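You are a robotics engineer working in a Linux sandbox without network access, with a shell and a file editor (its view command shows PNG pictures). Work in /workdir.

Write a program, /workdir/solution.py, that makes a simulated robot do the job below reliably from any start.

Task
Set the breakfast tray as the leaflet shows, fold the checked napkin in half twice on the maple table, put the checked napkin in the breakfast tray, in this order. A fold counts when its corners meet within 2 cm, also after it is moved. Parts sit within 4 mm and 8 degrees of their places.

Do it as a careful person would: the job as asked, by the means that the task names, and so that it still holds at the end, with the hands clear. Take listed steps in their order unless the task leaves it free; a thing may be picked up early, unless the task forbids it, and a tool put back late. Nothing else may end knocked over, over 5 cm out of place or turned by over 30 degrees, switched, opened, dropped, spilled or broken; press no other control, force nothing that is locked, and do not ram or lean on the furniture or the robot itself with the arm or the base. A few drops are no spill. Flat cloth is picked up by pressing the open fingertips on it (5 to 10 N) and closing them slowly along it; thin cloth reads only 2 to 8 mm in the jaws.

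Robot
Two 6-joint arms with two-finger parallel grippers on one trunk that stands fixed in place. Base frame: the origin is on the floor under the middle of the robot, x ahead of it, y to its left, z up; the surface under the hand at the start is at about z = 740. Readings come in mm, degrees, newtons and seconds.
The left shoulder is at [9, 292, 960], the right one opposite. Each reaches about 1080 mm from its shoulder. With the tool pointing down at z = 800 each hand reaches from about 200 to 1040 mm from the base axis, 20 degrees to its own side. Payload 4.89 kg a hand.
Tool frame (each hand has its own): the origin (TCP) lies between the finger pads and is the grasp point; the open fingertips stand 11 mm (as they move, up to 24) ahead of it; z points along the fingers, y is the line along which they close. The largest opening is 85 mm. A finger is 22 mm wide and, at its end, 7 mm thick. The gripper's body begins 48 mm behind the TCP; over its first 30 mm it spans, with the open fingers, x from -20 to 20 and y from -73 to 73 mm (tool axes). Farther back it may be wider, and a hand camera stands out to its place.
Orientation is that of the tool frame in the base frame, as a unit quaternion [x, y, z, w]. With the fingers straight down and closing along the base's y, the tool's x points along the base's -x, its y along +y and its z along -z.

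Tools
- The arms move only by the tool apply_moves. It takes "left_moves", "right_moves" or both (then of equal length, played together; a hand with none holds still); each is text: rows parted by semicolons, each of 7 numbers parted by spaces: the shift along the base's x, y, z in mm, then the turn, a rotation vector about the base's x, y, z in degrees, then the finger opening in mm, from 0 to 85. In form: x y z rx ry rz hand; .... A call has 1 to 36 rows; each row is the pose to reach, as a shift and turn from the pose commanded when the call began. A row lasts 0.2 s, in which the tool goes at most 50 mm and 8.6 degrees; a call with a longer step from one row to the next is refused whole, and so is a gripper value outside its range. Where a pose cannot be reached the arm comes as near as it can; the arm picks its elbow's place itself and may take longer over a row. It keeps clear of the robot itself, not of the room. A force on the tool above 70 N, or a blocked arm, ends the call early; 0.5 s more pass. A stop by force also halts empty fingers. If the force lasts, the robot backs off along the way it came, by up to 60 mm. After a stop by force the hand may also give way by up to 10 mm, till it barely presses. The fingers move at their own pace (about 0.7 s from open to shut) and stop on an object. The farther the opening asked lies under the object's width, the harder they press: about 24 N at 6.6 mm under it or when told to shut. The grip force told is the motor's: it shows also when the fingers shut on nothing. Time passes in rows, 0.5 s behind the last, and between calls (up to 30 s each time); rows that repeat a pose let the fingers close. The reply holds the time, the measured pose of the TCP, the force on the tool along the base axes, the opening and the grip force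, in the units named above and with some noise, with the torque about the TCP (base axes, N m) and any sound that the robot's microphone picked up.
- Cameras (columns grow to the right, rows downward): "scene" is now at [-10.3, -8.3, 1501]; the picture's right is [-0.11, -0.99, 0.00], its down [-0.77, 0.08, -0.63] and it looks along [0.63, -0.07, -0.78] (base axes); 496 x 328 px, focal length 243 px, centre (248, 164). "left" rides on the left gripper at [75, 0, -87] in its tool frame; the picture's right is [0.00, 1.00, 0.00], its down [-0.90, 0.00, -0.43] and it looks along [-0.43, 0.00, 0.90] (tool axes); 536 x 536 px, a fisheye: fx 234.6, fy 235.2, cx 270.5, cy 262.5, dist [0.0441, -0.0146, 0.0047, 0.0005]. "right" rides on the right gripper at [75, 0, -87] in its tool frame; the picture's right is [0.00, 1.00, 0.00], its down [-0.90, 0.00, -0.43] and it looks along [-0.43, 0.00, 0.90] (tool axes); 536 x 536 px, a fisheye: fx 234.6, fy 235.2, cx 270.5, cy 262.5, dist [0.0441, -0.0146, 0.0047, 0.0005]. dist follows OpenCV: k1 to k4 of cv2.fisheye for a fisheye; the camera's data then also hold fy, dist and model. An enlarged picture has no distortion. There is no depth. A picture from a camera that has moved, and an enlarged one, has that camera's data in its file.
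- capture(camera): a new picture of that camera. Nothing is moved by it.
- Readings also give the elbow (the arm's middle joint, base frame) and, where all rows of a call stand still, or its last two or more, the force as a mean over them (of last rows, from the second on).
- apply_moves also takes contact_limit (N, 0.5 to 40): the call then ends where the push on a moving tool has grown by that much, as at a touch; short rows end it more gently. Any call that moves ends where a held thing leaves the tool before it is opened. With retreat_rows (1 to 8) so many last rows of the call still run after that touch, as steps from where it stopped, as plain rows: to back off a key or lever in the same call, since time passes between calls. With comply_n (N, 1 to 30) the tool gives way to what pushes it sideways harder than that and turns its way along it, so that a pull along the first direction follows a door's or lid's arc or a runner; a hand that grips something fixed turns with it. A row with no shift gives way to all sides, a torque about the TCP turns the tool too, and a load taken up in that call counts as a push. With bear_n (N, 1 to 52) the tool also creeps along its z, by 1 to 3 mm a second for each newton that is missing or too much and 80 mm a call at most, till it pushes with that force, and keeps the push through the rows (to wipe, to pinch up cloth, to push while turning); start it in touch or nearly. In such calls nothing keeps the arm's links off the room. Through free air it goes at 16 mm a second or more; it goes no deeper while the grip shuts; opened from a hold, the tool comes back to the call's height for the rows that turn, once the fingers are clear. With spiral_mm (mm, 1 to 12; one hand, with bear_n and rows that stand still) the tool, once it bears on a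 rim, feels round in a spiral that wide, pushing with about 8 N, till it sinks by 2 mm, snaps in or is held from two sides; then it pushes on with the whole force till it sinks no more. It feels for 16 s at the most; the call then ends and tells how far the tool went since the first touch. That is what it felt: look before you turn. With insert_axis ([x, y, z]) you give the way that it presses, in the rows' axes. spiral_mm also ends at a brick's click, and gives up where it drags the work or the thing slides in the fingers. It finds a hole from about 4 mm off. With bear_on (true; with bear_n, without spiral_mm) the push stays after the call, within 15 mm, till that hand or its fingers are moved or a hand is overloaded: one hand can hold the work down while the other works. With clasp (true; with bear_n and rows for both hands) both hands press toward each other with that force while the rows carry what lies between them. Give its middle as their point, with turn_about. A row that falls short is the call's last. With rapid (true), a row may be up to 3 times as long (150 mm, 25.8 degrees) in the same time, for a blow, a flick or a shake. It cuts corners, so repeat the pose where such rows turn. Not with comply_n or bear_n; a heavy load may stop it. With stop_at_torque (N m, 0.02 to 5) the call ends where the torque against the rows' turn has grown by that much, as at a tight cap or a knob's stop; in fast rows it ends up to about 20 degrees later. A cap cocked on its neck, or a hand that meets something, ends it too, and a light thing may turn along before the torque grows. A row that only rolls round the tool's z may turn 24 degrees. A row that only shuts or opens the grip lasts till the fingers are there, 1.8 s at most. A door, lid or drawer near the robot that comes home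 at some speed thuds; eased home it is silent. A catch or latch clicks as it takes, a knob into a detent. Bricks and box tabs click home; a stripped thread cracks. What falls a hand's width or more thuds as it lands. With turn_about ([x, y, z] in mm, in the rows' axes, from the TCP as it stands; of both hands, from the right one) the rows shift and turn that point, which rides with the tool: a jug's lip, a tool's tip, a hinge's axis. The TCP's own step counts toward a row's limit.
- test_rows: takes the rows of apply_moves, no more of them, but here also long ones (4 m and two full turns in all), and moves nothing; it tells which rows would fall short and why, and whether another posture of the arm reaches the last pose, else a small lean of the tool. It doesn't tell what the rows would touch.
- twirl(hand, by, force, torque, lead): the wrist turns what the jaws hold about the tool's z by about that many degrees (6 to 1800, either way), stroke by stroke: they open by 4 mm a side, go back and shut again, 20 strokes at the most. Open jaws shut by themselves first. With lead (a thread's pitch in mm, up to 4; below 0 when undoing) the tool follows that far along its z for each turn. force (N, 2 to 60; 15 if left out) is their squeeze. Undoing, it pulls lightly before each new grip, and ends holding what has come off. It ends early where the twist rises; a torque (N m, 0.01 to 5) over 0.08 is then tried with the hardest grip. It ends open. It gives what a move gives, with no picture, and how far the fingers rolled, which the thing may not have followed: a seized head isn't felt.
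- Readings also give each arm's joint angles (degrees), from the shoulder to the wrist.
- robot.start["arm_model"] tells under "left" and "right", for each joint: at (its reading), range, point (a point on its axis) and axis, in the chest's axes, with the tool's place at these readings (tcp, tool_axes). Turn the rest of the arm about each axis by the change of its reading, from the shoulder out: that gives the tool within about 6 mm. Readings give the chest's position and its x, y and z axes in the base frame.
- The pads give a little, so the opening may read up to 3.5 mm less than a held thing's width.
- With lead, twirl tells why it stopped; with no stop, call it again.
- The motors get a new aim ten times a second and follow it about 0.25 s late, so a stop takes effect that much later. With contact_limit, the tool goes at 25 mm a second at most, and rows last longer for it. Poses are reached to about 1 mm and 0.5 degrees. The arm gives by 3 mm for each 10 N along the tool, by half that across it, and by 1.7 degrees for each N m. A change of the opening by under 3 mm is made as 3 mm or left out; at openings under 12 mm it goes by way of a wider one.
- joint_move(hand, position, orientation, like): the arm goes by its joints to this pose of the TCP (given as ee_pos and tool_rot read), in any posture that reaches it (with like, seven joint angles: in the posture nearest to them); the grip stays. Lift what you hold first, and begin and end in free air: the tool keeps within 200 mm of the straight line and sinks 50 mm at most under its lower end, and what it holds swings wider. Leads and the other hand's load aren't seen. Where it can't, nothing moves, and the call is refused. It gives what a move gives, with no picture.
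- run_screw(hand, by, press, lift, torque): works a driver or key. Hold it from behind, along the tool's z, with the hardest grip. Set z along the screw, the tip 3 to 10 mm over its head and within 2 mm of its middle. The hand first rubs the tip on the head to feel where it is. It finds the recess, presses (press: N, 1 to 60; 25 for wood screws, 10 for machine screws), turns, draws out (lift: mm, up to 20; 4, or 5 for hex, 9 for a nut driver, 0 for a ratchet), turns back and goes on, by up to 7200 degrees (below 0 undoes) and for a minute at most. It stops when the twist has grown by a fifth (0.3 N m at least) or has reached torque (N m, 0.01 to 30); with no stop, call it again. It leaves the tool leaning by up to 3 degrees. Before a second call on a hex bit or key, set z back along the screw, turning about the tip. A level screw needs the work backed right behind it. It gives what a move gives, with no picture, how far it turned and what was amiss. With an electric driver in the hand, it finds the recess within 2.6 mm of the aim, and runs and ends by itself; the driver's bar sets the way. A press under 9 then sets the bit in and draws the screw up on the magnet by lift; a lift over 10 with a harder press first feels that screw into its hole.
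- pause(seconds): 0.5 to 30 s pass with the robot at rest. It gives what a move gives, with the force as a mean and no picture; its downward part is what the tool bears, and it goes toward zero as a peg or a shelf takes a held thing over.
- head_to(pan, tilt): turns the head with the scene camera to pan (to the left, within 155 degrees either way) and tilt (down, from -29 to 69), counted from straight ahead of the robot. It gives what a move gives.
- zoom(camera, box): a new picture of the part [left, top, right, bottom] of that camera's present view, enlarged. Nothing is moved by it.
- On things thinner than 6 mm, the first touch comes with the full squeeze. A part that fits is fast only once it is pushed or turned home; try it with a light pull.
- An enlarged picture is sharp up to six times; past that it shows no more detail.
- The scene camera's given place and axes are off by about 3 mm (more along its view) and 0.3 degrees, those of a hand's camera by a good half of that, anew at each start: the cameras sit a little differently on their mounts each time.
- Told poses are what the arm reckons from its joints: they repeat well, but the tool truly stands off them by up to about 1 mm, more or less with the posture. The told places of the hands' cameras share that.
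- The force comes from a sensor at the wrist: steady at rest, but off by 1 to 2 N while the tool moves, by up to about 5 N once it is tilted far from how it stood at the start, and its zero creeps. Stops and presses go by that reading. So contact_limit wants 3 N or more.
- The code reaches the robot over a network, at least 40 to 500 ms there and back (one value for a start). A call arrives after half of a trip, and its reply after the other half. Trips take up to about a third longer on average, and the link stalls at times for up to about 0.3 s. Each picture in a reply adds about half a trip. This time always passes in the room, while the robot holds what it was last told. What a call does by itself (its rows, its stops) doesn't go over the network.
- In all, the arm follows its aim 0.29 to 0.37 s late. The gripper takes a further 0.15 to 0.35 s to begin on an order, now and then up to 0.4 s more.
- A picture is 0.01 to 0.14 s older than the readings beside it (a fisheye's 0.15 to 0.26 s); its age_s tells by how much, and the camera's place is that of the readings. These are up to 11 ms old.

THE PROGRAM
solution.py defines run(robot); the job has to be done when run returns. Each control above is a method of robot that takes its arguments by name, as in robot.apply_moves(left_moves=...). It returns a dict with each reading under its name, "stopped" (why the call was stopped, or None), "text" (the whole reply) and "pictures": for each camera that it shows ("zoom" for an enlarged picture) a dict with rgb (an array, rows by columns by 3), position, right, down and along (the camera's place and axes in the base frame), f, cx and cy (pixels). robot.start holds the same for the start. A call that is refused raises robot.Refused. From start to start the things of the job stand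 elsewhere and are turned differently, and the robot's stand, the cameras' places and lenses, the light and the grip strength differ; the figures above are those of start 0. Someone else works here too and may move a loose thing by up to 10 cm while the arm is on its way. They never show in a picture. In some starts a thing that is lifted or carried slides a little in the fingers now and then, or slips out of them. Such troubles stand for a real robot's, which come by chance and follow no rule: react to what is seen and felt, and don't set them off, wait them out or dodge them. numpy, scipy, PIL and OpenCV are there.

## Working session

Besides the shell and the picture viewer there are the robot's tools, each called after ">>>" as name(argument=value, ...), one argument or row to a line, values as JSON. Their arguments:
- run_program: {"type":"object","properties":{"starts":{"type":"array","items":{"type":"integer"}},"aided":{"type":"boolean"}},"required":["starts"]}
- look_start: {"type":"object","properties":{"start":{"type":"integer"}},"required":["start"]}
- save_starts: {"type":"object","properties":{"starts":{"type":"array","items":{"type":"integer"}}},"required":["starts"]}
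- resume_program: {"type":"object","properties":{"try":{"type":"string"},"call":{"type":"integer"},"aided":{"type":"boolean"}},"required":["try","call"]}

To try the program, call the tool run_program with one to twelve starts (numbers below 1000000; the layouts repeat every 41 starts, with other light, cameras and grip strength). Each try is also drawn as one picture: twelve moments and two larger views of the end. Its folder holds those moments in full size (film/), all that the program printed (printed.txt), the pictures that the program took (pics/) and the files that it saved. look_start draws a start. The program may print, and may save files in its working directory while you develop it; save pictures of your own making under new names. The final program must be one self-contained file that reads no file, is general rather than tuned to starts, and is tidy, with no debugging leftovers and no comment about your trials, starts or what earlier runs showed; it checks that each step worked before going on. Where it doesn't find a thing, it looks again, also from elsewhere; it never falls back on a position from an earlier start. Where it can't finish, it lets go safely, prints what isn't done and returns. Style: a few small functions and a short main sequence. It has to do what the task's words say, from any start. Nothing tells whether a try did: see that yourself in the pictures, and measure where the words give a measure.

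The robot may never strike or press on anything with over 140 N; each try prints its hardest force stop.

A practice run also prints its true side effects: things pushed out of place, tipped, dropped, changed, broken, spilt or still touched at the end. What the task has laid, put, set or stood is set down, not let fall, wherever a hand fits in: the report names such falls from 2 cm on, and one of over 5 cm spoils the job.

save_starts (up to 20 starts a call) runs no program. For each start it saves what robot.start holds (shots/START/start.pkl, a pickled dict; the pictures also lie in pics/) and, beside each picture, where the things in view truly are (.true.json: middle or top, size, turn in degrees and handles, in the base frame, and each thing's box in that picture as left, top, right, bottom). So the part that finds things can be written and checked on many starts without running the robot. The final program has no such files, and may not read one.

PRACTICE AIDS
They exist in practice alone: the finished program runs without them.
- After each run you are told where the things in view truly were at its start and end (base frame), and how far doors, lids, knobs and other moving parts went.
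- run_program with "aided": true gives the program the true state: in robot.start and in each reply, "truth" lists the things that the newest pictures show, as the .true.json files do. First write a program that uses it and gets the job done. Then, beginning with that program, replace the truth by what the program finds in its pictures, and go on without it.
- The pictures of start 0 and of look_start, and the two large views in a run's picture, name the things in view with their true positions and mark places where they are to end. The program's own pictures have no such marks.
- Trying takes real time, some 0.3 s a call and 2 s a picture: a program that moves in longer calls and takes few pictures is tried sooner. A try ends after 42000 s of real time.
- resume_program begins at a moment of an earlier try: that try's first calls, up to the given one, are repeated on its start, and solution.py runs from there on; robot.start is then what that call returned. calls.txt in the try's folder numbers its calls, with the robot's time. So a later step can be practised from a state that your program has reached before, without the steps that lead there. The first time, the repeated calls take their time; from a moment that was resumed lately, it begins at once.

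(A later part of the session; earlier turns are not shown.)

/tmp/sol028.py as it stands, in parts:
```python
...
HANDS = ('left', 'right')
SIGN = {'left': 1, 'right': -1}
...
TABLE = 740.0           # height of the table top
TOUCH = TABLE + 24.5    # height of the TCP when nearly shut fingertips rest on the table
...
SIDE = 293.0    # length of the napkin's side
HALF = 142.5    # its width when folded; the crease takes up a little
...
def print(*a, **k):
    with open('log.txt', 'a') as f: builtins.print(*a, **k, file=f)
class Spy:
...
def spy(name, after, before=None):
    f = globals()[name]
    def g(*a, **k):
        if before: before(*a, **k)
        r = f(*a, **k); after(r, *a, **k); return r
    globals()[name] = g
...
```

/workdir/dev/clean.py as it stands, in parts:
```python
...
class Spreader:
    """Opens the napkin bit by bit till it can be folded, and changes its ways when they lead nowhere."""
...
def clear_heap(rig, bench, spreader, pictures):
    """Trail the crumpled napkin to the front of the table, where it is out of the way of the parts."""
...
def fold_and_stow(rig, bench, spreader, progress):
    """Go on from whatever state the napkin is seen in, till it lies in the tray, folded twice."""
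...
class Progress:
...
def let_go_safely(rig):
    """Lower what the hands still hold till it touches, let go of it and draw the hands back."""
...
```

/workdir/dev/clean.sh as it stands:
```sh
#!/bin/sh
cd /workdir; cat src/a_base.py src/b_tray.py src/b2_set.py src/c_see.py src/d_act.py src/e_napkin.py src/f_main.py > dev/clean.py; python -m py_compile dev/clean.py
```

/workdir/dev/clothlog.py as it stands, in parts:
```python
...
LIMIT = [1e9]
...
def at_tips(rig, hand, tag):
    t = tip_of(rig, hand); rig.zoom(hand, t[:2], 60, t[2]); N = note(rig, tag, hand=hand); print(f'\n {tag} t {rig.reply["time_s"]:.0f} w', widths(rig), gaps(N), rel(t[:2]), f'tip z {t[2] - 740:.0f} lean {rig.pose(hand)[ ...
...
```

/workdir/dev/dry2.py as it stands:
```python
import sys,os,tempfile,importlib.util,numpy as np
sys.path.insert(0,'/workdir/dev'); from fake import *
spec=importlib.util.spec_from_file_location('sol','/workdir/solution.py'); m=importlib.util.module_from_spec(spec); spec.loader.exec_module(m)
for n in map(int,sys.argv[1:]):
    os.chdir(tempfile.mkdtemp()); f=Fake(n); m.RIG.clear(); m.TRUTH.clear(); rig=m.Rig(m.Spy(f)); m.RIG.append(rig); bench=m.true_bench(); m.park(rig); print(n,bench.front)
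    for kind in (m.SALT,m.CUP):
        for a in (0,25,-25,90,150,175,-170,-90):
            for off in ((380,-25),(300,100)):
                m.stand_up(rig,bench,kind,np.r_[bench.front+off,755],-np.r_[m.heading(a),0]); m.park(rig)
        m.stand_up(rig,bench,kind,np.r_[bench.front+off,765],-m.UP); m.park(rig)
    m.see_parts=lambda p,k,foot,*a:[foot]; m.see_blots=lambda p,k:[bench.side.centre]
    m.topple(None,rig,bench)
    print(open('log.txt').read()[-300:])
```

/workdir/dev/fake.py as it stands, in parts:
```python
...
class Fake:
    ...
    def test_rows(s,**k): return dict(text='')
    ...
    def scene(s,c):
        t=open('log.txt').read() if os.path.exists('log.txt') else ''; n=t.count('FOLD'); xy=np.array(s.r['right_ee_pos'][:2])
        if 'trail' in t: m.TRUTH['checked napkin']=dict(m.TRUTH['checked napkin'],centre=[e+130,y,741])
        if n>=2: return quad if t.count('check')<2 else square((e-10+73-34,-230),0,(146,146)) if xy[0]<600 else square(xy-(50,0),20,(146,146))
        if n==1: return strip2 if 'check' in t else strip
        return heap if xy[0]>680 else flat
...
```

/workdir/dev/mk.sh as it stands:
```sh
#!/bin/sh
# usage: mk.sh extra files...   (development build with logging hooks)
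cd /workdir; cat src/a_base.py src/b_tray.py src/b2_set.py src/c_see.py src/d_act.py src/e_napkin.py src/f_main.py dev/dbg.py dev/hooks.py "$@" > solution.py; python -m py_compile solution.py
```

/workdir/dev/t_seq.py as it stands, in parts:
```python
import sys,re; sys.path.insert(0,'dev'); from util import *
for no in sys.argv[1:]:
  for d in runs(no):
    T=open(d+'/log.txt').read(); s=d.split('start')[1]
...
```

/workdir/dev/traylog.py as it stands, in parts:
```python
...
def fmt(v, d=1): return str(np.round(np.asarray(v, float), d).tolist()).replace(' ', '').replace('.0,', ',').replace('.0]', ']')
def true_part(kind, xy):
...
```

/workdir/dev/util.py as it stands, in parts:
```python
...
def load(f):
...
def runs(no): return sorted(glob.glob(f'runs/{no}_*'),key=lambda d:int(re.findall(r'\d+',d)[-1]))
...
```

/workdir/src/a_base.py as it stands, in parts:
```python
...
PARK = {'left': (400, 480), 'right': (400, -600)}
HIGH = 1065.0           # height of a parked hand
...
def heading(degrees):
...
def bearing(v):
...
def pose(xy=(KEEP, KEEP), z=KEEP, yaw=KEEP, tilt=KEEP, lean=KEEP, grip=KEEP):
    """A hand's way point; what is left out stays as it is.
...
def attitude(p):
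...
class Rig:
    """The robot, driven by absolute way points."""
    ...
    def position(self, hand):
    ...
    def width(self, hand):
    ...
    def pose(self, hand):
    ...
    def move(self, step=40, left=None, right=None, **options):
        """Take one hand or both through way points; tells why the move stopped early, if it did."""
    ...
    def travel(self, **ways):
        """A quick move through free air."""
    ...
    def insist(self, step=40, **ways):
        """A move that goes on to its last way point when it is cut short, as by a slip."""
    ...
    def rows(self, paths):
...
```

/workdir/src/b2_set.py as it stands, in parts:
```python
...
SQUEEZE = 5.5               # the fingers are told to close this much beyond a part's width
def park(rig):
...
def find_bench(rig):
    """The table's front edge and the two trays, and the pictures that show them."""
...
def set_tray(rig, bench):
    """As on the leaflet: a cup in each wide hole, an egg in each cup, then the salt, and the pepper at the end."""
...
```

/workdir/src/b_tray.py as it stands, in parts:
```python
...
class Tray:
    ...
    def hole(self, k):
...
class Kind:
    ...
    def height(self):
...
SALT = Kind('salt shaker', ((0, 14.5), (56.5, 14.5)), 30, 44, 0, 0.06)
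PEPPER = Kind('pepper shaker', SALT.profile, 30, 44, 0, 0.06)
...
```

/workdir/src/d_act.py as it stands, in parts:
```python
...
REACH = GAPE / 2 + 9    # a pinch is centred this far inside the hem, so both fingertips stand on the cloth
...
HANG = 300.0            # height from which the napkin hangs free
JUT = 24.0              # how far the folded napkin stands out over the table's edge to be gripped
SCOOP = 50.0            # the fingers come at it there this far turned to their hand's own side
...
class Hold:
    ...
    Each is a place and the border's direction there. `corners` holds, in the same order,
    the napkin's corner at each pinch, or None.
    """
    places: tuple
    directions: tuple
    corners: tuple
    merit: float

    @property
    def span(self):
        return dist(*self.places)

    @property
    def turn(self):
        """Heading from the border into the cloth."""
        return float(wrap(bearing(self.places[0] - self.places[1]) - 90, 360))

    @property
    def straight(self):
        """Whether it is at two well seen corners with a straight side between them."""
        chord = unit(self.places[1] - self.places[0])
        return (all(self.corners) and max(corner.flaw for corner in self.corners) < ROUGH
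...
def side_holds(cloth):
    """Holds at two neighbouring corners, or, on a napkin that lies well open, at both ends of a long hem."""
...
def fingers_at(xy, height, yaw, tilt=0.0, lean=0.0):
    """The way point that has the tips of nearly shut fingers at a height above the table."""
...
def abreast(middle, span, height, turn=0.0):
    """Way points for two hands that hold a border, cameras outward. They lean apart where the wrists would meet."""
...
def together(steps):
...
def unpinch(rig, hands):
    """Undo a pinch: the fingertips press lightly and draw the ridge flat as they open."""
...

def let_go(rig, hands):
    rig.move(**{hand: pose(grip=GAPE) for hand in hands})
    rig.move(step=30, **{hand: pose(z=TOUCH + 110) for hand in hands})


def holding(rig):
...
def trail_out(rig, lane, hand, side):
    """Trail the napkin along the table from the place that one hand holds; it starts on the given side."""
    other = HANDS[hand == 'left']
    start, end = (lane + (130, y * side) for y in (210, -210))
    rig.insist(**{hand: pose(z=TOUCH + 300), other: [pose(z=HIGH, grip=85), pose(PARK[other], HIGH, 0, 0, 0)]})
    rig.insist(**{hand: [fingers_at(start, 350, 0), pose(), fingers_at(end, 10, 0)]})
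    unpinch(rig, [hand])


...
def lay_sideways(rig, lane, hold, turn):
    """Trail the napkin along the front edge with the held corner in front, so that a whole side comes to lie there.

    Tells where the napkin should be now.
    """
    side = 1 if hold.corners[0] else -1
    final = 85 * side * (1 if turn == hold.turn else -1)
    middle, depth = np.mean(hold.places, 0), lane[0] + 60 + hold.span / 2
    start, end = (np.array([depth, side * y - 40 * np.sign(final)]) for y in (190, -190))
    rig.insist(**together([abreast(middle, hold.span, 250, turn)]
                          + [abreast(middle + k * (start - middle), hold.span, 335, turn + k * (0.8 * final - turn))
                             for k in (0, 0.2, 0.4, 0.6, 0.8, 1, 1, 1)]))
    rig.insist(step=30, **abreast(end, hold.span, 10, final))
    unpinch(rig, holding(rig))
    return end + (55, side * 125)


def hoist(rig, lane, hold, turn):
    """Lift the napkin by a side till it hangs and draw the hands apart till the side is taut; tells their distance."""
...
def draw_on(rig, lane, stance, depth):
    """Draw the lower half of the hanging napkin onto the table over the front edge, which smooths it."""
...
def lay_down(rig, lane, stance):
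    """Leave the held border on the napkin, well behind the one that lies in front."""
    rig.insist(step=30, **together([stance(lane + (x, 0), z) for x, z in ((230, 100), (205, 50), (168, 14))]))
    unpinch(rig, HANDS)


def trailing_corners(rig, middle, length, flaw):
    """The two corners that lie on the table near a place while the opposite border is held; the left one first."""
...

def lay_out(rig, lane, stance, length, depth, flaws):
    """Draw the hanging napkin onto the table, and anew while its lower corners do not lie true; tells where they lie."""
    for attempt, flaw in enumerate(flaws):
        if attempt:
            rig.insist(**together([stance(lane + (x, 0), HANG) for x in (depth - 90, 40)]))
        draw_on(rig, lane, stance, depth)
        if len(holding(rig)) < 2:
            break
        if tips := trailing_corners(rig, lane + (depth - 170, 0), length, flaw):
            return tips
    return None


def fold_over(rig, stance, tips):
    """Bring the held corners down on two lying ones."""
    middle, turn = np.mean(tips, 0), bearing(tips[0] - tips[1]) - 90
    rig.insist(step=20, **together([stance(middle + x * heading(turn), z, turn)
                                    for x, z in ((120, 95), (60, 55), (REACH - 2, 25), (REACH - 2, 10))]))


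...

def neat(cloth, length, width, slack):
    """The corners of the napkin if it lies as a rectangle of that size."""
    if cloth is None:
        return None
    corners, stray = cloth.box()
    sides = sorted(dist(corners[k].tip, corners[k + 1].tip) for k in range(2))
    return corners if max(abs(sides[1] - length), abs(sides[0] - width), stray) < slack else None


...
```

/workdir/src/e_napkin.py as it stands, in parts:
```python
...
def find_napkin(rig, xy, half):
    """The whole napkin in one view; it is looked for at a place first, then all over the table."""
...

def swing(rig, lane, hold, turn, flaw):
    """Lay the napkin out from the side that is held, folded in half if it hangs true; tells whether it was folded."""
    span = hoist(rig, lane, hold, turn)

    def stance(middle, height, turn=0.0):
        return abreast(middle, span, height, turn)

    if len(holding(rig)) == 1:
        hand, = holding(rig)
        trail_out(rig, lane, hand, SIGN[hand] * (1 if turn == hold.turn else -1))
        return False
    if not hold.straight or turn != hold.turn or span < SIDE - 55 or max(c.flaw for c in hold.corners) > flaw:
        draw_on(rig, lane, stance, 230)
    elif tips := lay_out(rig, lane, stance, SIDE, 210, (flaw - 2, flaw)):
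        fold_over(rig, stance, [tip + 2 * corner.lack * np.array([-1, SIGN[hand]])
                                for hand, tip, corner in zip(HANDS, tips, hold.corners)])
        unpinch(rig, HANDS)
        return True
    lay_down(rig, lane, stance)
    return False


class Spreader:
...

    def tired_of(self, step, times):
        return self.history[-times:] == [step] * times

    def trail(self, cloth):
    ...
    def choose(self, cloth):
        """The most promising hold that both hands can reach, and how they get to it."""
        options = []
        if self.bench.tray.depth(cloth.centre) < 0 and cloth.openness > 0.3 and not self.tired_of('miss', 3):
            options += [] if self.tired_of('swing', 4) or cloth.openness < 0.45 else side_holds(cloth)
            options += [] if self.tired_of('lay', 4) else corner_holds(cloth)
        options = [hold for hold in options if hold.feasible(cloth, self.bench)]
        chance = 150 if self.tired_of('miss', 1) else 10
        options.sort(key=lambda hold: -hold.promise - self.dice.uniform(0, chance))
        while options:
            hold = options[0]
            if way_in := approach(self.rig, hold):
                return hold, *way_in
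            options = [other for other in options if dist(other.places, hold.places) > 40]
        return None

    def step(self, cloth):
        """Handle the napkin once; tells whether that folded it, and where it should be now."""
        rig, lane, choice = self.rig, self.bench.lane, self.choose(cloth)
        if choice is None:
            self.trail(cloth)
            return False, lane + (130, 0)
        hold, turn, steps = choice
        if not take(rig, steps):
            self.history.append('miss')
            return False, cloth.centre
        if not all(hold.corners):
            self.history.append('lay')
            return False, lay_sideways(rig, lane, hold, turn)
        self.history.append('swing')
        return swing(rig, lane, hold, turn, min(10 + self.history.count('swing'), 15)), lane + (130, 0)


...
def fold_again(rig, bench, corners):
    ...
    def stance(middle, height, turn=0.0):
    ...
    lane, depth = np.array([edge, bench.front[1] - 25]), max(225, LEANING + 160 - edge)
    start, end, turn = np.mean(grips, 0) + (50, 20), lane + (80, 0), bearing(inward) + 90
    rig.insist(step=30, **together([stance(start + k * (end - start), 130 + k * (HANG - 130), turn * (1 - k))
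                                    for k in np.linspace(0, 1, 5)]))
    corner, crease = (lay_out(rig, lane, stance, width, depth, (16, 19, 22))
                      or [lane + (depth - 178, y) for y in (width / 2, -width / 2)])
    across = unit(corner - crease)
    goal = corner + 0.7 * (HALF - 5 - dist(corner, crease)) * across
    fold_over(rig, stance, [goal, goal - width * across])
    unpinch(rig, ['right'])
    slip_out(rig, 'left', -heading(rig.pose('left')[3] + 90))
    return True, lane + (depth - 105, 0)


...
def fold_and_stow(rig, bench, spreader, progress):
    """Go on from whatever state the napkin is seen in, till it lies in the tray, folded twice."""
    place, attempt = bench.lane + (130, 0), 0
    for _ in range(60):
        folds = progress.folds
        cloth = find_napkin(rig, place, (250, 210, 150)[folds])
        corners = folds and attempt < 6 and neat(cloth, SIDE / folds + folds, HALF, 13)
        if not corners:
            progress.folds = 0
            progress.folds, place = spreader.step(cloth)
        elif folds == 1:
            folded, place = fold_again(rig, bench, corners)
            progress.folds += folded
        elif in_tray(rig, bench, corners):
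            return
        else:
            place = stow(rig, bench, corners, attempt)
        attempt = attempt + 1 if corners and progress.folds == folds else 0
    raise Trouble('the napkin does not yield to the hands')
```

```bash
cd /workdir && python - <<'EOF'
import re
p='src/d_act.py'; s=open(p).read()
def rep(a,b):
    global s
    assert s.count(a)==1,(a,s.count(a)); s=s.replace(a,b)
rep('''def let_go(rig, hands):''','''def put_down(rig, hands, ahead):
    """Set down what the hands trail. The fingers come down pointing ahead, so the hem is not tucked under them."""
    def ways(hand):
        now = rig.pose(hand)
        xy, lean = (now[:3] + attitude(now).apply([0, 0, TOUCH - TABLE]))[:2], 30 * np.sign(ahead @ heading(now[3] + 90))
        return [fingers_at(xy, height, now[3], now[4], slant) for height, slant in ((POISED, lean), (10, lean), (10, 0))]

    if hands:
        rig.insist(step=20, **{hand: ways(hand) for hand in hands})
        unpinch(rig, hands)


def let_go(rig, hands):''')
rep('''JUT = 24.0 ''','''POISED = 27.0           # height at which a held hem is still clear of the table
JUT = 24.0 ''')
rep('''fingers_at(end, 10, 0)]})
    unpinch(rig, [hand])''','''fingers_at(end, POISED + 8, 0)]})
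    put_down(rig, [hand], end - start)''')
rep('''    rig.insist(step=30, **abreast(end, hold.span, 10, final))
    unpinch(rig, holding(rig))''','''    rig.insist(step=30, **abreast(end, hold.span, POISED, final))
    put_down(rig, holding(rig), end - start)''')
rep('''((230, 100), (205, 50), (168, 14))]))
    unpinch(rig, HANDS)''','''((230, 100), (205, 55), (168, POISED))]))
    put_down(rig, HANDS, heading(180))''')
rep('''def lay_out(rig, lane, stance, length, depth, flaws):
    """Draw the hanging napkin onto the table, and anew while its lower corners do not lie true; tells where they lie."""
    for attempt, flaw in enumerate(flaws):
        if attempt:
            rig.insist(**together([stance(lane + (x, 0), HANG) for x in (depth - 90, 40)]))
        draw_on(rig, lane, stance, depth)
        if len(holding(rig)) < 2:
            break
        if tips := trailing_corners(rig, lane + (depth - 170, 0), length, flaw):
            return tips
    return None


def fold_over(rig, stance, tips):
    """Bring the held corners down on two lying ones."""
    middle, turn = np.mean(tips, 0), bearing(tips[0] - tips[1]) - 90
    rig.insist(step=20, **together([stance(middle + x * heading(turn), z, turn)
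                                    for x, z in ((120, 95), (60, 55), (REACH - 2, 25), (REACH - 2, 10))]))
''','''def lay_out(rig, lane, stance, length, depth, flaws, lag=np.inf):
    """Draw the hanging napkin onto the table, and anew while its lower corners do not lie true; tells where they lie.

    Corners that end more than `lag` behind their place, or behind one another, betray a hem that is folded in.
    """
    middle = lane + (depth - 170, 0)
    for attempt, flaw in enumerate(flaws):
        if attempt:
            rig.insist(**together([stance(lane + (x, 0), HANG) for x in (depth - 90, 40)]))
        draw_on(rig, lane, stance, depth)
        if len(holding(rig)) < 2:
            break
        tips = trailing_corners(rig, middle, length, flaw)
        if tips and max(tips[0][0], tips[1][0]) - min(tips[0][0], tips[1][0], middle[0] - 2) < lag:
            return tips
    return None


def fold_over(rig, stance, tips, height):
    """Bring the held corners over two lying ones and down to a height."""
    middle, turn = np.mean(tips, 0), bearing(tips[0] - tips[1]) - 90
    rig.insist(step=20, **together([stance(middle + x * heading(turn), z, turn)
                                    for x, z in ((120, 95), (60, 55), (REACH - 2, POISED), (REACH - 2, height))]))
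''')
open(p,'w').write(s)
p='src/e_napkin.py'; s=open(p).read()
rep('''def swing(rig, lane, hold, turn, flaw):
    """Lay the napkin out from the side that is held, folded in half if it hangs true; tells whether it was folded."""
    span = hoist(rig, lane, hold, turn)
''','''def swing(rig, lane, hold, turn, slack):
    """Lay the napkin out from the side that is held, folded in half if it hangs true; tells whether it was folded."""
    span = hoist(rig, lane, hold, turn)
    flaw = max(*(corner.flaw for corner in hold.corners), *(2.5 * rig.width(hand) for hand in HANDS))
''')
rep('''    if not hold.straight or turn != hold.turn or span < SIDE - 55 or max(c.flaw for c in hold.corners) > flaw:
        draw_on(rig, lane, stance, 230)
    elif tips := lay_out(rig, lane, stance, SIDE, 210, (flaw - 2, flaw)):
        fold_over(rig, stance, [tip + 2 * corner.lack * np.array([-1, SIGN[hand]])
                                for hand, tip, corner in zip(HANDS, tips, hold.corners)])
        unpinch(rig, HANDS)
        return True''','''    if not hold.straight or turn != hold.turn or span < SIDE - 55 or flaw > 8.5 + slack:
        draw_on(rig, lane, stance, 230)
    elif tips := lay_out(rig, lane, stance, SIDE, 210, (9 + slack, 11 + slack), 16 + 2 * slack):
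        fold_over(rig, stance, [tip + 2 * corner.lack * np.array([-1, SIGN[hand]])
                                for hand, tip, corner in zip(HANDS, tips, hold.corners)], POISED)
        put_down(rig, HANDS, heading(180))
        return True''')
rep('''    fold_over(rig, stance, [goal, goal - width * across])''','''    fold_over(rig, stance, [goal, goal - width * across], 10)''')
open(p,'w').write(s)
EOF
grep -n "" src/e_napkin.py | sed -n 48,105p >/dev/null; python - <<'EOF'
import sys,re; sys.path.insert(0,'/workdir/dev'); import os; os.chdir('/workdir'); from util import *
for no in ('027','028'):
  for d in runs(no):
    T=open(d+'/log.txt').read(); s=d.split('start')[1]
    for blk in re.split(r'\n(?=look|check)',T)[1:]:
        if ' hold ' in blk and 'LAY' not in blk and 'half' in blk:
            print(no,s,re.search(r'pinch (\[.*?\])',blk)[1],re.search(r'flaws .*? w (\[.*?\])',blk)[0],[ (m[0],m[1][:28]) for m in re.findall(r'half.*? w (\[.*?\]) seen (None|\[\[.*?\]\])',blk)] if 0 else [m for m in re.findall(r'seen (None|\[\[.*?\]\])',blk)][:2])
EOF
```

```text
027 0 [2.0, 2.4] flaws [1, 7] turn 1/1 >262 w [2.0, 2.0] ['None', 'None']
027 0 [2.0, 2.0] flaws [1, 4] turn 0/0 >263 w [2.0, 2.0] ['None', 'None']
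027 0 [2.0, 2.0] flaws [2, 3] turn -1/-1 >263 w [2.0, 2.0] ['None', '[[-15.0, 141.0], [-11.0, -149.0]]']
027 1 [2.1, 2.1] flaws [2, 4] turn -1/-1 >263 w [2.1, 2.1] ['[[-5.0, 147.0], [-6.0, -140.0]]']
027 5 [1.9, 5.2] flaws [4, 4] turn -7/-7 >263 w [1.9, 1.9] ['[[-25.0, 126.0], [-6.0, -154.0]]']
027 7 [2.1, 2.1] flaws [5, 1] turn 9/9 >263 w [2.1, 2.1] ['[[-2.0, 139.0], [8.0, -146.0]]']
027 10 [2.0, 2.0] flaws [3, 2] turn 4/4 >263 w [2.0, 2.0] ['None', '[[7.0, 118.0], [38.0, -161.0]]']
027 10 [2.0, 2.4] flaws [7, 3] turn 1/1 >261 w [2.0, 2.4] ['[[-4.0, 141.0], [1.0, -147.0]]']
027 13 [1.9, 1.9] flaws [6, 2] turn 9/9 >254 w [1.9, 1.9] ['[[-12.0, 131.0], [-0.0, -151.0]]']
027 16 [1.9, 1.9] flaws [4, 5] turn -3/-3 >263 w [1.9, 1.9] ['None', '[[-7.0, 148.0], [-12.0, -133.0]]']
027 20 [1.9, 1.9] flaws [2, 3] turn 2/2 >263 w [1.9, 1.9] ['None', '[[-11.0, 150.0], [-14.0, -134.0]]']
027 22 [1.9, 1.9] flaws [4, 10] turn -6/-6 >259 w [1.9, 1.9] ['None', '[[-5.0, 144.0], [-17.0, -147.0]]']
027 25 [2.5, 2.0] flaws [11, 2] turn 2/2 >259 w [2.5, 2.0] ['[[-6.0, 150.0], [-0.0, -142.0]]']
027 29 [1.9, 1.9] flaws [6, 1] turn 1/1 >262 w [1.9, 1.9] ['None', '[[15.0, 160.0], [0.0, -130.0]]']
027 29 [5.3, 1.9] flaws [1, 4] turn -2/-2 >263 w [1.9, 1.9] ['None', '[[2.0, 151.0], [-2.0, -144.0]]']
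027 29 [1.9, 2.5] flaws [2, 4] turn -2/-2 >263 w [1.9, 2.5] ['None', '[[-1.0, 141.0], [-17.0, -144.0]]']
027 33 [2.0, 4.8] flaws [5, 2] turn -7/-7 >263 w [2.0, 1.5] ['[[6.0, 172.0], [-31.0, -115.0]]']
027 33 [6.8, 4.0] flaws [2, 1] turn 0/0 >263 w [5.5, 3.5] ['None', 'None']
027 33 [6.5, 6.0] flaws [1, 1] turn 0/0 >263 w [6.0, 6.0] ['None', 'None']
027 33 [3.5, 6.0] flaws [2, 1] turn 1/1 >263 w [3.5, 6.0] ['None', 'None']
027 33 [2.0, 2.0] flaws [2, 11] turn 3/3 >259 w [2.0, 2.0] ['[[-20.0, 139.0], [-16.0, -150.0]]']
028 2 [2.0, 2.0] flaws [2, 1] turn -2/-2 >263 w [2.0, 2.0] ['[[-9.0, 138.0], [9.0, -146.0]]']
028 3 [1.9, 5.2] flaws [2, 2] turn 3/3 >263 w [1.9, 1.9] ['None', 'None']
028 3 [6.7, 1.9] flaws [11, 3] turn -0/-0 >259 w [1.9, 1.9] ['[[26.0, 148.0], [28.0, -142.0]]']
028 4 [2.0, 2.0] flaws [3, 9] turn -9/-9 >261 w [2.0, 2.0] ['None', 'None']
028 4 [7.6, 6.8] flaws [5, 5] turn -6/-6 >263 w [2.4, 2.4] ['None', 'None']
028 6 [1.9, 1.9] flaws [3, 2] turn -4/-4 >263 w [1.9, 1.9] ['None', 'None']
028 6 [3.0, 1.9] flaws [11, 10] turn 0/0 >255 w [1.9, 1.9] ['[[1.0, 149.0], [-6.0, -137.0]]']
028 6 [1.9, 1.9] flaws [8, 15] turn 1/1 >254 w [1.9, 1.9] ['None', '[[-15.0, 152.0], [-26.0, -127.0]]']
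028 8 [2.0, 2.0] flaws [6, 5] turn -5/-5 >262 w [2.0, 2.0] ['None', '[[9.0, 153.0], [-8.0, -129.0]]']
028 9 [2.3, 2.0] flaws [2, 1] turn 9/9 >263 w [2.3, 2.0] ['None', '[[-2.0, 152.0], [-5.0, -132.0]]']
028 11 [2.0, 2.0] flaws [8, 3] turn -1/-1 >261 w [2.0, 2.0] ['[[-2.0, 141.0], [6.0, -140.0]]']
028 12 [1.9, 1.9] flaws [5, 1] turn 2/2 >263 w [1.9, 1.9] ['[[-0.0, 150.0], [1.0, -145.0]]']
028 14 [2.3, 2.1] flaws [6, 2] turn 6/6 >262 w [2.3, 2.1] ['[[28.0, 151.0], [24.0, -137.0]]']
028 14 [2.3, 2.3] flaws [6, 3] turn 5/5 >262 w [2.3, 2.3] ['[[28.0, 136.0], [44.0, -153.0]]']
028 15 [2.0, 7.5] flaws [4, 9] turn 4/4 >260 w [2.0, 2.3] ['[[-5.0, 120.0], [16.0, -164.0]]']
028 17 [10.0, 1.9] flaws [3, 2] turn -30/-30 >263 w [7.6, 1.9] ['None', 'None']
028 17 [1.9, 6.0] flaws [7, 3] turn -3/-3 >262 w [1.9, 1.9] ['None', '[[28.0, 165.0], [41.0, -122.0]]']
028 18 [2.0, 2.0] flaws [3, 3] turn -8/-8 >263 w [2.0, 2.0] ['None', 'None']
028 18 [3.6, 2.3] flaws [3, 1] turn -5/-5 >263 w [2.0, 2.3] ['None', 'None']
028 18 [2.0, 2.0] flaws [4, 2] turn 3/3 >263 w [2.0, 2.0] ['[[-22.0, 135.0], [-15.0, -145.0]]']
```

```bash
cd /workdir && python - <<'EOF'
p='src/e_napkin.py'; s=open(p).read()
def rep(a,b):
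    global s
    assert s.count(a)==1,(a,s.count(a)); s=s.replace(a,b)
rep('''    flaw = max(*(corner.flaw for corner in hold.corners), *(2.5 * rig.width(hand) for hand in HANDS))
''','')
rep('''span < SIDE - 55 or flaw > 8.5 + slack:''','''span < SIDE - 55 or max(c.flaw for c in hold.corners) > 8.5 + slack:''')
rep('''    def tired_of(self, step, times):''','''    @property
    def slack(self):
        """How much less it asks of a fold by now."""
        return min(len(self.history) / 6, 6)

    def tired_of(self, step, times):''')
rep('''            options += [] if self.tired_of('swing', 4) or cloth.openness < 0.45 else side_holds(cloth)
''','''            if cloth.openness > 0.45 and not self.tired_of('swing', 4):    # a swing leaves a crease at the back, not a hem
                options += [hold for hold in side_holds(cloth) if abs(hold.turn) < 105 or not self.tired_of('swing', 1)]
''')
rep('''min(10 + self.history.count('swing'), 15))''','''self.slack)''')
rep('''    for _ in range(60):
        folds = progress.folds
        cloth = find_napkin(rig, place, (250, 210, 150)[folds])
        corners = folds and attempt < 6 and neat(cloth, SIDE / folds + folds, HALF, 13)
''','''    for _ in range(42):
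        folds = progress.folds
        cloth = find_napkin(rig, place, (250, 210, 150)[folds])
        least = HALF - 2 - spreader.slack if (folds, attempt) == (1, 0) else 0    # narrower means a hem is tucked in
        corners = folds and attempt < 6 and neat(cloth, SIDE / folds + folds, HALF, 13, least)
''')
open(p,'w').write(s)
p='src/d_act.py'; s=open(p).read()
rep('''def neat(cloth, length, width, slack):''','''def neat(cloth, length, width, slack, least=0):''')
rep('''    return corners if max(abs(sides[1] - length), abs(sides[0] - width), stray) < slack else None''','''    return corners if max(abs(sides[1] - length), abs(sides[0] - width), stray) < slack and sides[0] > least else None''')
open(p,'w').write(s)
EOF
cat > dev/e23.py <<'EOF'
def run(robot):
    rig = Rig(robot)
    rig.travel(**abreast(np.array([480., -50]), 263, 300))
    def leaned(ways, ahead):
        out = {}
        for hand, now in ways.items():
            xy, lean = (now[:3] + attitude(now).apply([0, 0, TOUCH - TABLE]))[:2], 30 * np.sign(ahead @ heading(now[3] + 90))
            out[hand] = fingers_at(xy, 10, now[3], now[4], lean)
        return out
    def test(tag, steps):
        t = robot.test_rows(**rig.rows(together(steps)))['text']
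        print(tag, t[:260].replace('\n', ' ') if 'fall short' in t else 'ok')
    for edge in (322, 372):
        for y in (-60, 55):
            for x in (50, 168):
                w = abreast(np.array([edge + x, y]), 263, 27); test(('fold', edge, y, x), [w, leaned(w, heading(180))])
            for hand in HANDS:
                for side in (1, -1):
                    w = {hand: fingers_at(np.array([edge + 130, y - 210 * side]), 35, 0)}; other = HANDS[hand == 'left']
                    park_ = {other: pose(PARK[other], HIGH, 0, 0, 0)}
                    test(('trail', edge, y, hand, side), [{**park_, hand: fingers_at(np.array([edge + 130, y]), 300, 0)}, {**w, **park_}, {**leaned(w, heading(-90 * side)), **park_}])
        for span in (110, 150):
            for side in (1, -1):
                for flip in (1, -1):
                    final = 85 * side * flip; depth = edge + 60 + span / 2; start, end = (np.array([depth, side * y - 40 * np.sign(final)]) for y in (190, -190)); middle = np.array([480., -50])
                    steps = [abreast(middle, span, 300)] + [abreast(middle + k * (start - middle), span, 335, 0.8 * k * final) for k in (0.3, 0.6, 1)] + [abreast(start + k * (end - start), span, 335 - 308 * k, final * (0.8 + 0.2 * k)) for k in (.3, .6, 1)]
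                    test(('lay', edge, span, side, final), steps + [leaned(steps[-1], end - start)])
EOF
sh dev/mk.sh dev/e23.py
```

```text
(no output)
```

>>> run_program(
  starts=[0],
  aided=true,
)

```text
start 0: the program ran to its end; ended at 5 s after 41 calls; force stops 0; side effects: none; picture: runs/029_start0/film.png
truly, at the start (base frame, mm): breakfast tray middle [704.0, -436.0, 751.0], turned -14.0 degrees; egg cup middle [717.0, 141.0, 766.0], turned -87.0 degrees; boiled egg middle [826.0, 148.0, 772.0], turned -87.0 degrees; egg cup middle [720.0, 61.0, 766.0], turned -87.0 degrees; boiled egg middle [830.0, 68.0, 772.0], turned -87.0 degrees; small salt shaker middle [635.0, 58.0, 772.0], turned -87.0 degrees; small pepper shaker middle [632.0, 137.0, 772.0], turned -87.0 degrees; checked napkin middle [800.0, -199.0, 763.0], its own corners [[850.0, -143.0, 749.0], [838.0, -255.0, 741.0], [856.0, -261.0, 741.0], [728.0, -199.0, 741.0]], 20% lying open; maple table top [722.0, -90.0, 740.0], turned -90.0 degrees; breakfast tray top [694.0, -474.0, 745.0], turned -14.0 degrees; grey side tray middle [737.0, 142.0, 749.0], turned -87.0 degrees
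truly, at the end (base frame, mm): breakfast tray middle [704.0, -436.0, 751.0], turned -14.0 degrees; egg cup middle [717.0, 141.0, 766.0], turned -87.0 degrees; boiled egg middle [826.0, 148.0, 772.0], turned -87.0 degrees; egg cup middle [720.0, 61.0, 766.0], turned -87.0 degrees; boiled egg middle [830.0, 68.0, 772.0], turned -87.0 degrees; small salt shaker middle [635.0, 58.0, 772.0], turned -87.0 degrees; small pepper shaker middle [632.0, 137.0, 772.0], turned -87.0 degrees; checked napkin middle [800.0, -199.0, 763.0], its own corners [[850.0, -143.0, 749.0], [838.0, -255.0, 741.0], [856.0, -261.0, 741.0], [728.0, -199.0, 741.0]], 20% lying open; maple table top [722.0, -90.0, 740.0], turned -90.0 degrees; breakfast tray top [694.0, -474.0, 745.0], turned -14.0 degrees; grey side tray middle [737.0, 142.0, 749.0], turned -87.0 degrees
```

```bash
cd /workdir; cat runs/029_start0/log.txt | cut -c1-260
```

```text
('fold', 322, -60, 50) ok
('fold', 322, -60, 168) ok
('trail', 322, -60, 'left', 1) ok
('trail', 322, -60, 'left', -1) ok
('trail', 322, -60, 'right', 1) ok
('trail', 322, -60, 'right', -1) ok
('fold', 322, 55, 50) ok
('fold', 322, 55, 168) ok
('trail', 322, 55, 'left', 1) ok
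('trail', 322, 55, 'left', -1) ok
('trail', 322, 55, 'right', 1) ok
('trail', 322, 55, 'right', -1) ok
('lay', 322, 110, 1, 85) ok
('lay', 322, 110, 1, -85) ok
('lay', 322, 110, -1, -85) ok
('lay', 322, 110, -1, 85) ok
('lay', 322, 150, 1, 85) ok
('lay', 322, 150, 1, -85) ok
('lay', 322, 150, -1, -85) ok
('lay', 322, 150, -1, 85) ok
('fold', 372, -60, 50) ok
('fold', 372, -60, 168) ok
('trail', 372, -60, 'left', 1) ok
('trail', 372, -60, 'left', -1) ok
('trail', 372, -60, 'right', 1) ok
('trail', 372, -60, 'right', -1) ok
('fold', 372, 55, 50) ok
('fold', 372, 55, 168) ok
('trail', 372, 55, 'left', 1) ok
('trail', 372, 55, 'left', -1) ok
('trail', 372, 55, 'right', 1) ok
('trail', 372, 55, 'right', -1) ok
('lay', 372, 110, 1, 85) ok
('lay', 372, 110, 1, -85) ok
('lay', 372, 110, -1, -85) ok
('lay', 372, 110, -1, 85) ok
('lay', 372, 150, 1, 85) ok
('lay', 372, 150, 1, -85) ok
('lay', 372, 150, -1, -85) ok
('lay', 372, 150, -1, 85) ok
```

```bash
cd /workdir && sh dev/clean.sh; sed -n 1,60p src/b_tray.py; cat > dev/t_clear.py <<'EOF'
import sys,json,glob; sys.path.insert(0,'dev'); from clean import *
for s in range(40):
    T=json.load(open(glob.glob(f'shots/{s}/pics/*scene.true.json')[0])); T=T if isinstance(T,list) else T.get('things',T)
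    tb=[t for t in T if t['name']=='maple table' and 'top' in t][0]['top']; b=[t for t in T if t['name']=='breakfast tray' and 'centre' in t][0]
    tray=Tray(np.array(b['centre'][:2]),b['yaw']); edge=tb[0]-400; ly=max(tb[1]+45,-60)
    H=np.array([tray.hole(k) for k in range(4)])-(edge,ly-131)
    k=np.argmin(np.linalg.norm(H-(260,-40),axis=1)); print(s,k,H[k].round(),end='; ')
EOF
python dev/t_clear.py
```

```text
# ---------------------------------------------------------------- seeing the table, the trays and the parts

FLOOR = TABLE + 4.5     # floor of either tray
BLOCK = TABLE + 17      # top of the block with the holes
HOLES = ((-88.3, 21), (-22.5, 21), (37.9, 16), (93.4, 16))    # place along the row, radius
ROW = 120.9             # distance of the row from the tray's middle
EGG_RADII = (21.1, 24.7, 31.3)      # across, to the blunt end, to the point
EGG_SEAT = 25.0         # height of an egg's foot above that of its cup
MIDDLE = np.array([740.0, -150.0])      # about the middle of the table
UP = np.array([0.0, 0.0, 1.0])


@dataclass
class Tray:
    centre: np.ndarray
    yaw: float
    size: tuple = (250, 330)

    def at(self, along, across):
        return self.centre + along * heading(self.yaw) + across * heading(self.yaw + 90)

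    @property
    def middle(self):
        """The middle of the free floor beside the block."""
        return self.at(0, -39)

    def hole(self, k):
        return self.at(HOLES[k][0], ROW)

    def depth(self, xy):
        """How far a place lies inside the outline; below 0 outside."""
        offset = np.asarray(xy) - self.centre
        return np.minimum(self.size[0] / 2 - np.abs(offset @ heading(self.yaw)),
                          self.size[1] / 2 - np.abs(offset @ heading(self.yaw + 90)))


@dataclass
class Bench:
    front: np.ndarray   # middle of the table's front edge
    tray: Tray
    side: Tray
    seats: dict = field(default_factory=dict)   # where the part in each hole was last seen

    def note_seat(self, k, foot):
        self.seats[k] = foot
        self.tray.centre += (foot[:2] - self.tray.hole(k)) / 2

    @property
    def lane(self):
        """The place on the front edge behind which the napkin is folded."""
        return np.array([self.front[0], max(self.front[1] + 45, -60)])

    def ground(self, xy):
        return FLOOR if max(self.tray.depth(xy), self.side.depth(xy)) > 0 else TABLE

    def free(self, xy, closing):
        """Whether both fingertips of a pinch come down on the table or on a tray's floor, clear of the rest."""
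        tips = xy + np.outer((-24, 24), closing)
0 0 [ 326. -121.]; 1 0 [413. -82.]; 2 3 [ 394. -281.]; 3 0 [ 657. -280.]; 4 3 [ 426. -281.]; 5 0 [ 501. -185.]; 6 3 [ 437. -262.]; 7 3 [ 245. -468.]; 8 3 [ 236. -320.]; 9 0 [ 538. -203.]; 10 0 [ 517. -219.]; 11 3 [ 315. -352.]; 12 0 [ 368. -210.]; 13 0 [ 442. -302.]; 14 0 [ 523. -180.]; 15 0 [ 381. -193.]; 16 0 [ 320. -145.]; 17 1 [ 324. -167.]; 18 0 [ 342. -169.]; 19 0 [ 517. -307.]; 20 0 [ 430. -288.]; 21 0 [ 497. -161.]; 22 0 [ 363. -131.]; 23 3 [ 301. -194.]; 24 0 [ 500. -152.]; 25 0 [ 388. -349.]; 26 0 [ 502. -229.]; 27 0 [ 416. -126.]; 28 2 [ 367. -177.]; 29 3 [ 456. -307.]; 30 3 [ 285. -393.]; 31 1 [ 457. -346.]; 32 0 [ 526. -197.]; 33 0 [ 522. -198.]; 34 3 [ 373. -278.]; 35 0 [ 519. -335.]; 36 3 [ 282. -354.]; 37 0 [ 364. -209.]; 38 3 [ 399. -315.]; 39 0 [ 477. -157.]; 
```

```bash
cd /workdir && cat > dev/e24.py <<'EOF'
class Enough(Exception): pass
DROPPED = []
def drop(rig, bench, kind, k, tilt):
    D = np.random.default_rng(int(abs(rig.robot.start['right_ee_pos'][0] * 10))); victim = (SALT, PEPPER, None, None)[D.integers(4)]
    if kind is victim and not DROPPED:
        DROPPED.append(1); p = rig.pose('right'); print(' DROP', end='')
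        rig.insist(right=[pose(z=850), pose(yaw=p[3] + D.uniform(-50, 50), tilt=48)]); rig.move(contact_limit=3, right=pose(z=825)); rig.move(right=pose(grip=kind.width + 25)); rig.move(right=pose(z=900)); rig.move(right=pose(grip=kind.width - SQUEEZE))
spy('put_in', lambda *a: None, drop)
def _fallen(r, picture, kind, ground):
    t = true_part(kind, ground); print(' fallen', r and (fmt(r[0][:2] - t['centre'][:2]) if t else '?'), r and fmt(r[1], 2), t and (t.get('tilt'), t.get('yaw')), end='')
spy('see_fallen', _fallen)
spy('stand_up', lambda r, rig, *a: print(' moved', r, f't {rig.reply["time_s"]:.0f}', end=''))
spy('unpinch', lambda *a: None, lambda rig, hands: len(hands) == 2 and abs(rig.pose('left')[3] + 90) < 15 and rig.position('left')[2] > TOUCH + 5 and at_tips(rig, 'left', 'landed'))
def run(robot):
    import traceback
    rig, progress = Rig(Spy(robot)), Progress(); RIG.append(rig)
    def failed(e): print('\nEND', traceback.format_exc()[-900:] if not isinstance(e, (Trouble, Enough)) else repr(e)); let_go_safely(rig)
    try:
        bench, pictures = find_bench(rig); spreader = Spreader(rig, bench)
        clear_heap(rig, bench, spreader, pictures)
        try: set_tray(rig, bench)
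        except Exception as e: failed(e)
        print('\nTRAY t', rig.reply['time_s'], 'real', round(time.time() - T0), end=''); LIMIT[0] = rig.reply['time_s'] + 680
        fold_and_stow(rig, bench, spreader, progress); park(rig); print('\nDONE', end='')
    except Exception as e: failed(e)
    print(' t', rig.reply['time_s'], 'real', round(time.time() - T0))
EOF
sh dev/mk.sh dev/traylog.py dev/clothlog.py dev/e24.py; cat dev/traylog.py | cut -c1-220; python dev/dry.py 0 2>&1 | cut -c1-200 | tail -32; python dev/dry2.py 0 2>&1 | cut -c1-200 | tail; python - <<'EOF'
import pickle,numpy as np
for s in (19,21,23,24,26,27,28,30,31,32,34,35):
    S=pickle.load(open(f'/workdir/shots/{s}/start.pkl','rb')); print(s,np.random.default_rng(int(abs(S['right_ee_pos'][0]*10))).integers(4),end='; ')
EOF
```

```text
NAME = {'egg cup': 'egg cup', 'egg': 'boiled egg', 'salt shaker': 'small salt shaker', 'pepper shaker': 'small pepper shaker'}; RIG = []
def fmt(v, d=1): return str(np.round(np.asarray(v, float), d).tolist()).replace(' ', '').replace('.0,', ',').replace('.0]', ']')
def true_part(kind, xy):
    c = [t for t in RIG[0].robot.latest if t['name'] == NAME[kind.name] and 'centre' in t and dist(t['centre'][:2], xy[:2]) < 60]
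    return min(c, key=lambda t: dist(t['centre'][:2], xy[:2])) if c else None
def _off(kind, xy):
    t = true_part(kind, xy); return fmt(xy[:2] - np.array(t['centre'][:2])) if t else '?'
spy('glance', lambda r, rig, point, half=70: note(rig, 'glance' if half == 70 else 'egg', truth=rig.robot.latest, point=np.array(point), offset=rig.offset['right'].copy()))
spy('calibrate', lambda r, rig, bench: print('\ncalib', fmt(rig.offset['right'][:2]), fmt(rig.offset['scene'][:2]), 'breakfast tray' in TRUTH and fmt(bench.tray.centre - TRUTH['breakfast tray']['centre'][:2]), end=''))
spy('find_part', lambda r, rig, bench, kind, *a: print(f'\n{kind.name[:6]:6} t{rig.reply["time_s"]:.0f} c{rig.robot.calls} found', _off(kind, r), end=''))
spy('pick_up', lambda r, rig, kind, foot, yaw, tilt: print(f' tilt {tilt:.0f} see', _off(kind, foot), f'w {rig.width("right")}', '' if r else 'MISS', end=''))
spy('see_seat', lambda r, rig, bench, kind, k, *a: print(f' w {rig.width("right")} seat', r is not None and fmt(r[:2] - bench.tray.hole(k)), r is not None and kind is EGG and _off(CUP, r), end=''))
spy('lower', lambda r, rig, kind, foot, yaw, tilt: print(' high', fmt(rig.position('right') - aim(foot + (0, 0, kind.waist), kind.ahead, yaw, tilt)[:3]), '' if r is not None else 'NOT IN', end=''))
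spy('sits', lambda r, rig, kind, foot: print(f' sits {_off(kind, r)}' if r is not None else ' NOT SEEN', end=''))
spy('find_tray_again', lambda r, *a: print(' TRAY AGAIN', end=''))
def _egg(r, rig, centre, turns):
    t = true_part(EGG, centre); print('\n    egg', r and (fmt(r[0] - centre) + ' ' + fmt(r[1]) + f' {np.hypot(*r[1]):.1f}'), 'true', t and t['tilt'], end='')
spy('look_at_egg', _egg)
def _withdraw(rig, kind):
    if rig.robot.start.get('truth') and kind is EGG and rig.position('right')[2] > 800:
        rig.zoom('right', rig.position('right')[:2], 50, 795); t = true_part(EGG, rig.position('right'))
        print(' rel', t and true_part(CUP, rig.position('right')) and fmt(np.array(t['centre']) - [*true_part(CUP, rig.position('right'))['centre'][:2], 797]), end='')
spy('withdraw', lambda *a: None, _withdraw)
_grips = grips
def grips(rig, kind):
    if kind is EGG and rig.position('right')[2] > 805 and rig.position('right')[2] < 825: print(f' turn w {rig.width("right")}', end='')
    return _grips(rig, kind)
side
(True, array([452., -45.])) ['swing']
corner
(False, array([508.99637932, 105.        ])) ['swing', 'swing', 'swing', 'swing', 'lay']
corner
(False, array([505.20177245, 105.        ])) ['swing', 'swing', 'swing', 'swing', 'lay']
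corner
(False, array([505.35419287, 105.        ])) ['swing', 'swing', 'swing', 'swing', 'lay']
trail
(False, array([452., -45.])) ['miss', 'miss', 'miss', 'trail']
UNREACHABLE right [ 502.  265. 1215.] False [ 48.  62. -14.  48.  90.  48.]
UNREACHABLE right [ 502.  265. 1215.] False [ 48.  62. -14.  48.  90.  48.]
fold2 (True, array([ 500., -115.]))
stow [ 694.56504607 -473.84153332]

look v0 call 5 t 2 real 1 open 0.2 top 66 [0, 0, 0, 0, 0, 0] a 0.99 box [291, 291] stray 0 [[0,0,1],[0,0,1],[0,0,1],[0,0,1]] pinch [np.float64(4.0), np.float64(4.0)] hold 263 p389 flaws [4, 3] turn -0
half v2 call 16 t 18 real 1 open 0.2 top 66 [0, 0, 0, 0, 0, 0] w [np.float64(4.0), np.float64(4.0)] seen [[3.0, 146.0], [3.0, -146.0]] true [[5,-70,1],[5,-70,1],[5,-70,1],[5,-70,1]]
 held t 21 w [np.float64(4.0), np.float64(4.0)] [0, 0, 0, 0, 0, 0] [[-26,-201,1],[-26,-201,1],[-26,-201,1],[-26,-201,1]] tip z 27 lean [-0.  0.]
 landed t 24 w [np.float64(4.0), np.float64(4.0)] [0, 0, 0, 0, 0, 0] [[-26,-201,1],[-26,-201,1],[-26,-201,1],[-26,-201,1]] tip z 10 lean [-0.  0.] un [np.float64(4.0), np.float64(4.0)]
look v3 call 28 t 31 real 2 open 0.2 top 66 [0, 0, 0, 0, 0, 0] a 0.54 box [233, 199] stray 0 [[0,0,1],[0,0,1],[0,0,1],[0,0,1]] pinch [np.float64(4.0), np.float64(4.0)] un [np.float64(4.0), np.float64(
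look v4 call 45 t 60 real 2 open 0.2 top 66 [0, 0, 0, 0, 0, 0] a 0.54 box [199, 233] stray 0 [[0,0,1],[0,0,1],[0,0,1],[0,0,1]] pinch [np.float64(4.0), np.float64(4.0)] un [np.float64(4.0), np.float64(
look v5 call 62 t 91 real 3 open 0.2 top 66 [0, 0, 0, 0, 0, 0] a 0.54 box [233, 199] stray 1 [[0,0,1],[0,0,1],[0,0,1],[0,0,1]] pinch [np.float64(4.0), np.float64(4.0)] un [np.float64(4.0), np.float64(
look v6 call 79 t 120 real 4 open 0.2 top 66 [0, 0, 0, 0, 0, 0] a 0.54 box [233, 199] stray 0 [[0,0,1],[0,0,1],[0,0,1],[0,0,1]] pinch [np.float64(4.0)] un [np.float64(4.0)] trail right
look v7 call 94 t 145 real 5 open 0.2 top 66 [0, 0, 0, 0, 0, 0] a 0.49 box [291, 143] stray 0 [[0,0,1],[0,0,1],[0,0,1],[0,0,1]]
 scooped t 154 w [np.float64(4.0), np.float64(89.0)] [0, 0, 0, 0, 0, 0] [[60,-252,1],[60,-252,1],[60,-252,1],[60,-252,1]] tip z 2 lean [-0. 55.] pinch [np.float64(4.0)]
half v9 call 110 t 173 real 5 open 0.2 top 66 [0, 0, 0, 0, 0, 0] w [np.float64(4.0), np.float64(4.0)] seen [[-9.0, 71.0], [-10.0, -72.0]] true [[-68,0,1],[-68,0,1],[-68,0,1],[-68,0,1]]
 held t 177 w [np.float64(4.0), np.float64(4.0)] [0, 0, 0, 0, 0, 0] [[-82,-62,1],[-82,-62,1],[-82,-62,1],[-82,-62,1]] tip z 11 lean [25. 45.] un [np.float64(4.0)]
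 slip t 182 w [np.float64(4.0), np.float64(46.0)] [0, 0, 0, 0, 0, 0] [[-82,-62,1],[-82,-62,1],[-82,-62,1],[-82,-62,1]] tip z 11 lean [25. 45.]
 slipped [0, 
UNREACHABLE right [ 702. -115.  765.] True [  15.   45.   86.  130.   90. -175.]
UNREACHABLE right [ 702. -115.  796.] True [  15.   42.   85.  127.   90. -175.]
UNREACHABLE right [ 702. -115.  828.] True [  15.   40.   84.  124.   90. -175.]
UNREACHABLE right [ 702. -115.  859.] True [  15.   38.   83.  120.   90. -175.]
UNREACHABLE right [ 702. -115.  890.] True [  15.   35.   81.  116.   90. -175.]
Traceback (most recent call last):
  File "/workdir/dev/dry2.py", line 12, in <module>
    m.topple(None,rig,bench)
    ^^^^^^^^
AttributeError: module 'sol' has no attribute 'topple'
19 3; 21 2; 23 3; 24 1; 26 1; 27 3; 28 2; 30 0; 31 0; 32 3; 34 3; 35 1; 
```

```bash
cd /workdir && cp -r src old/src_030
```

```text
(no output)
```

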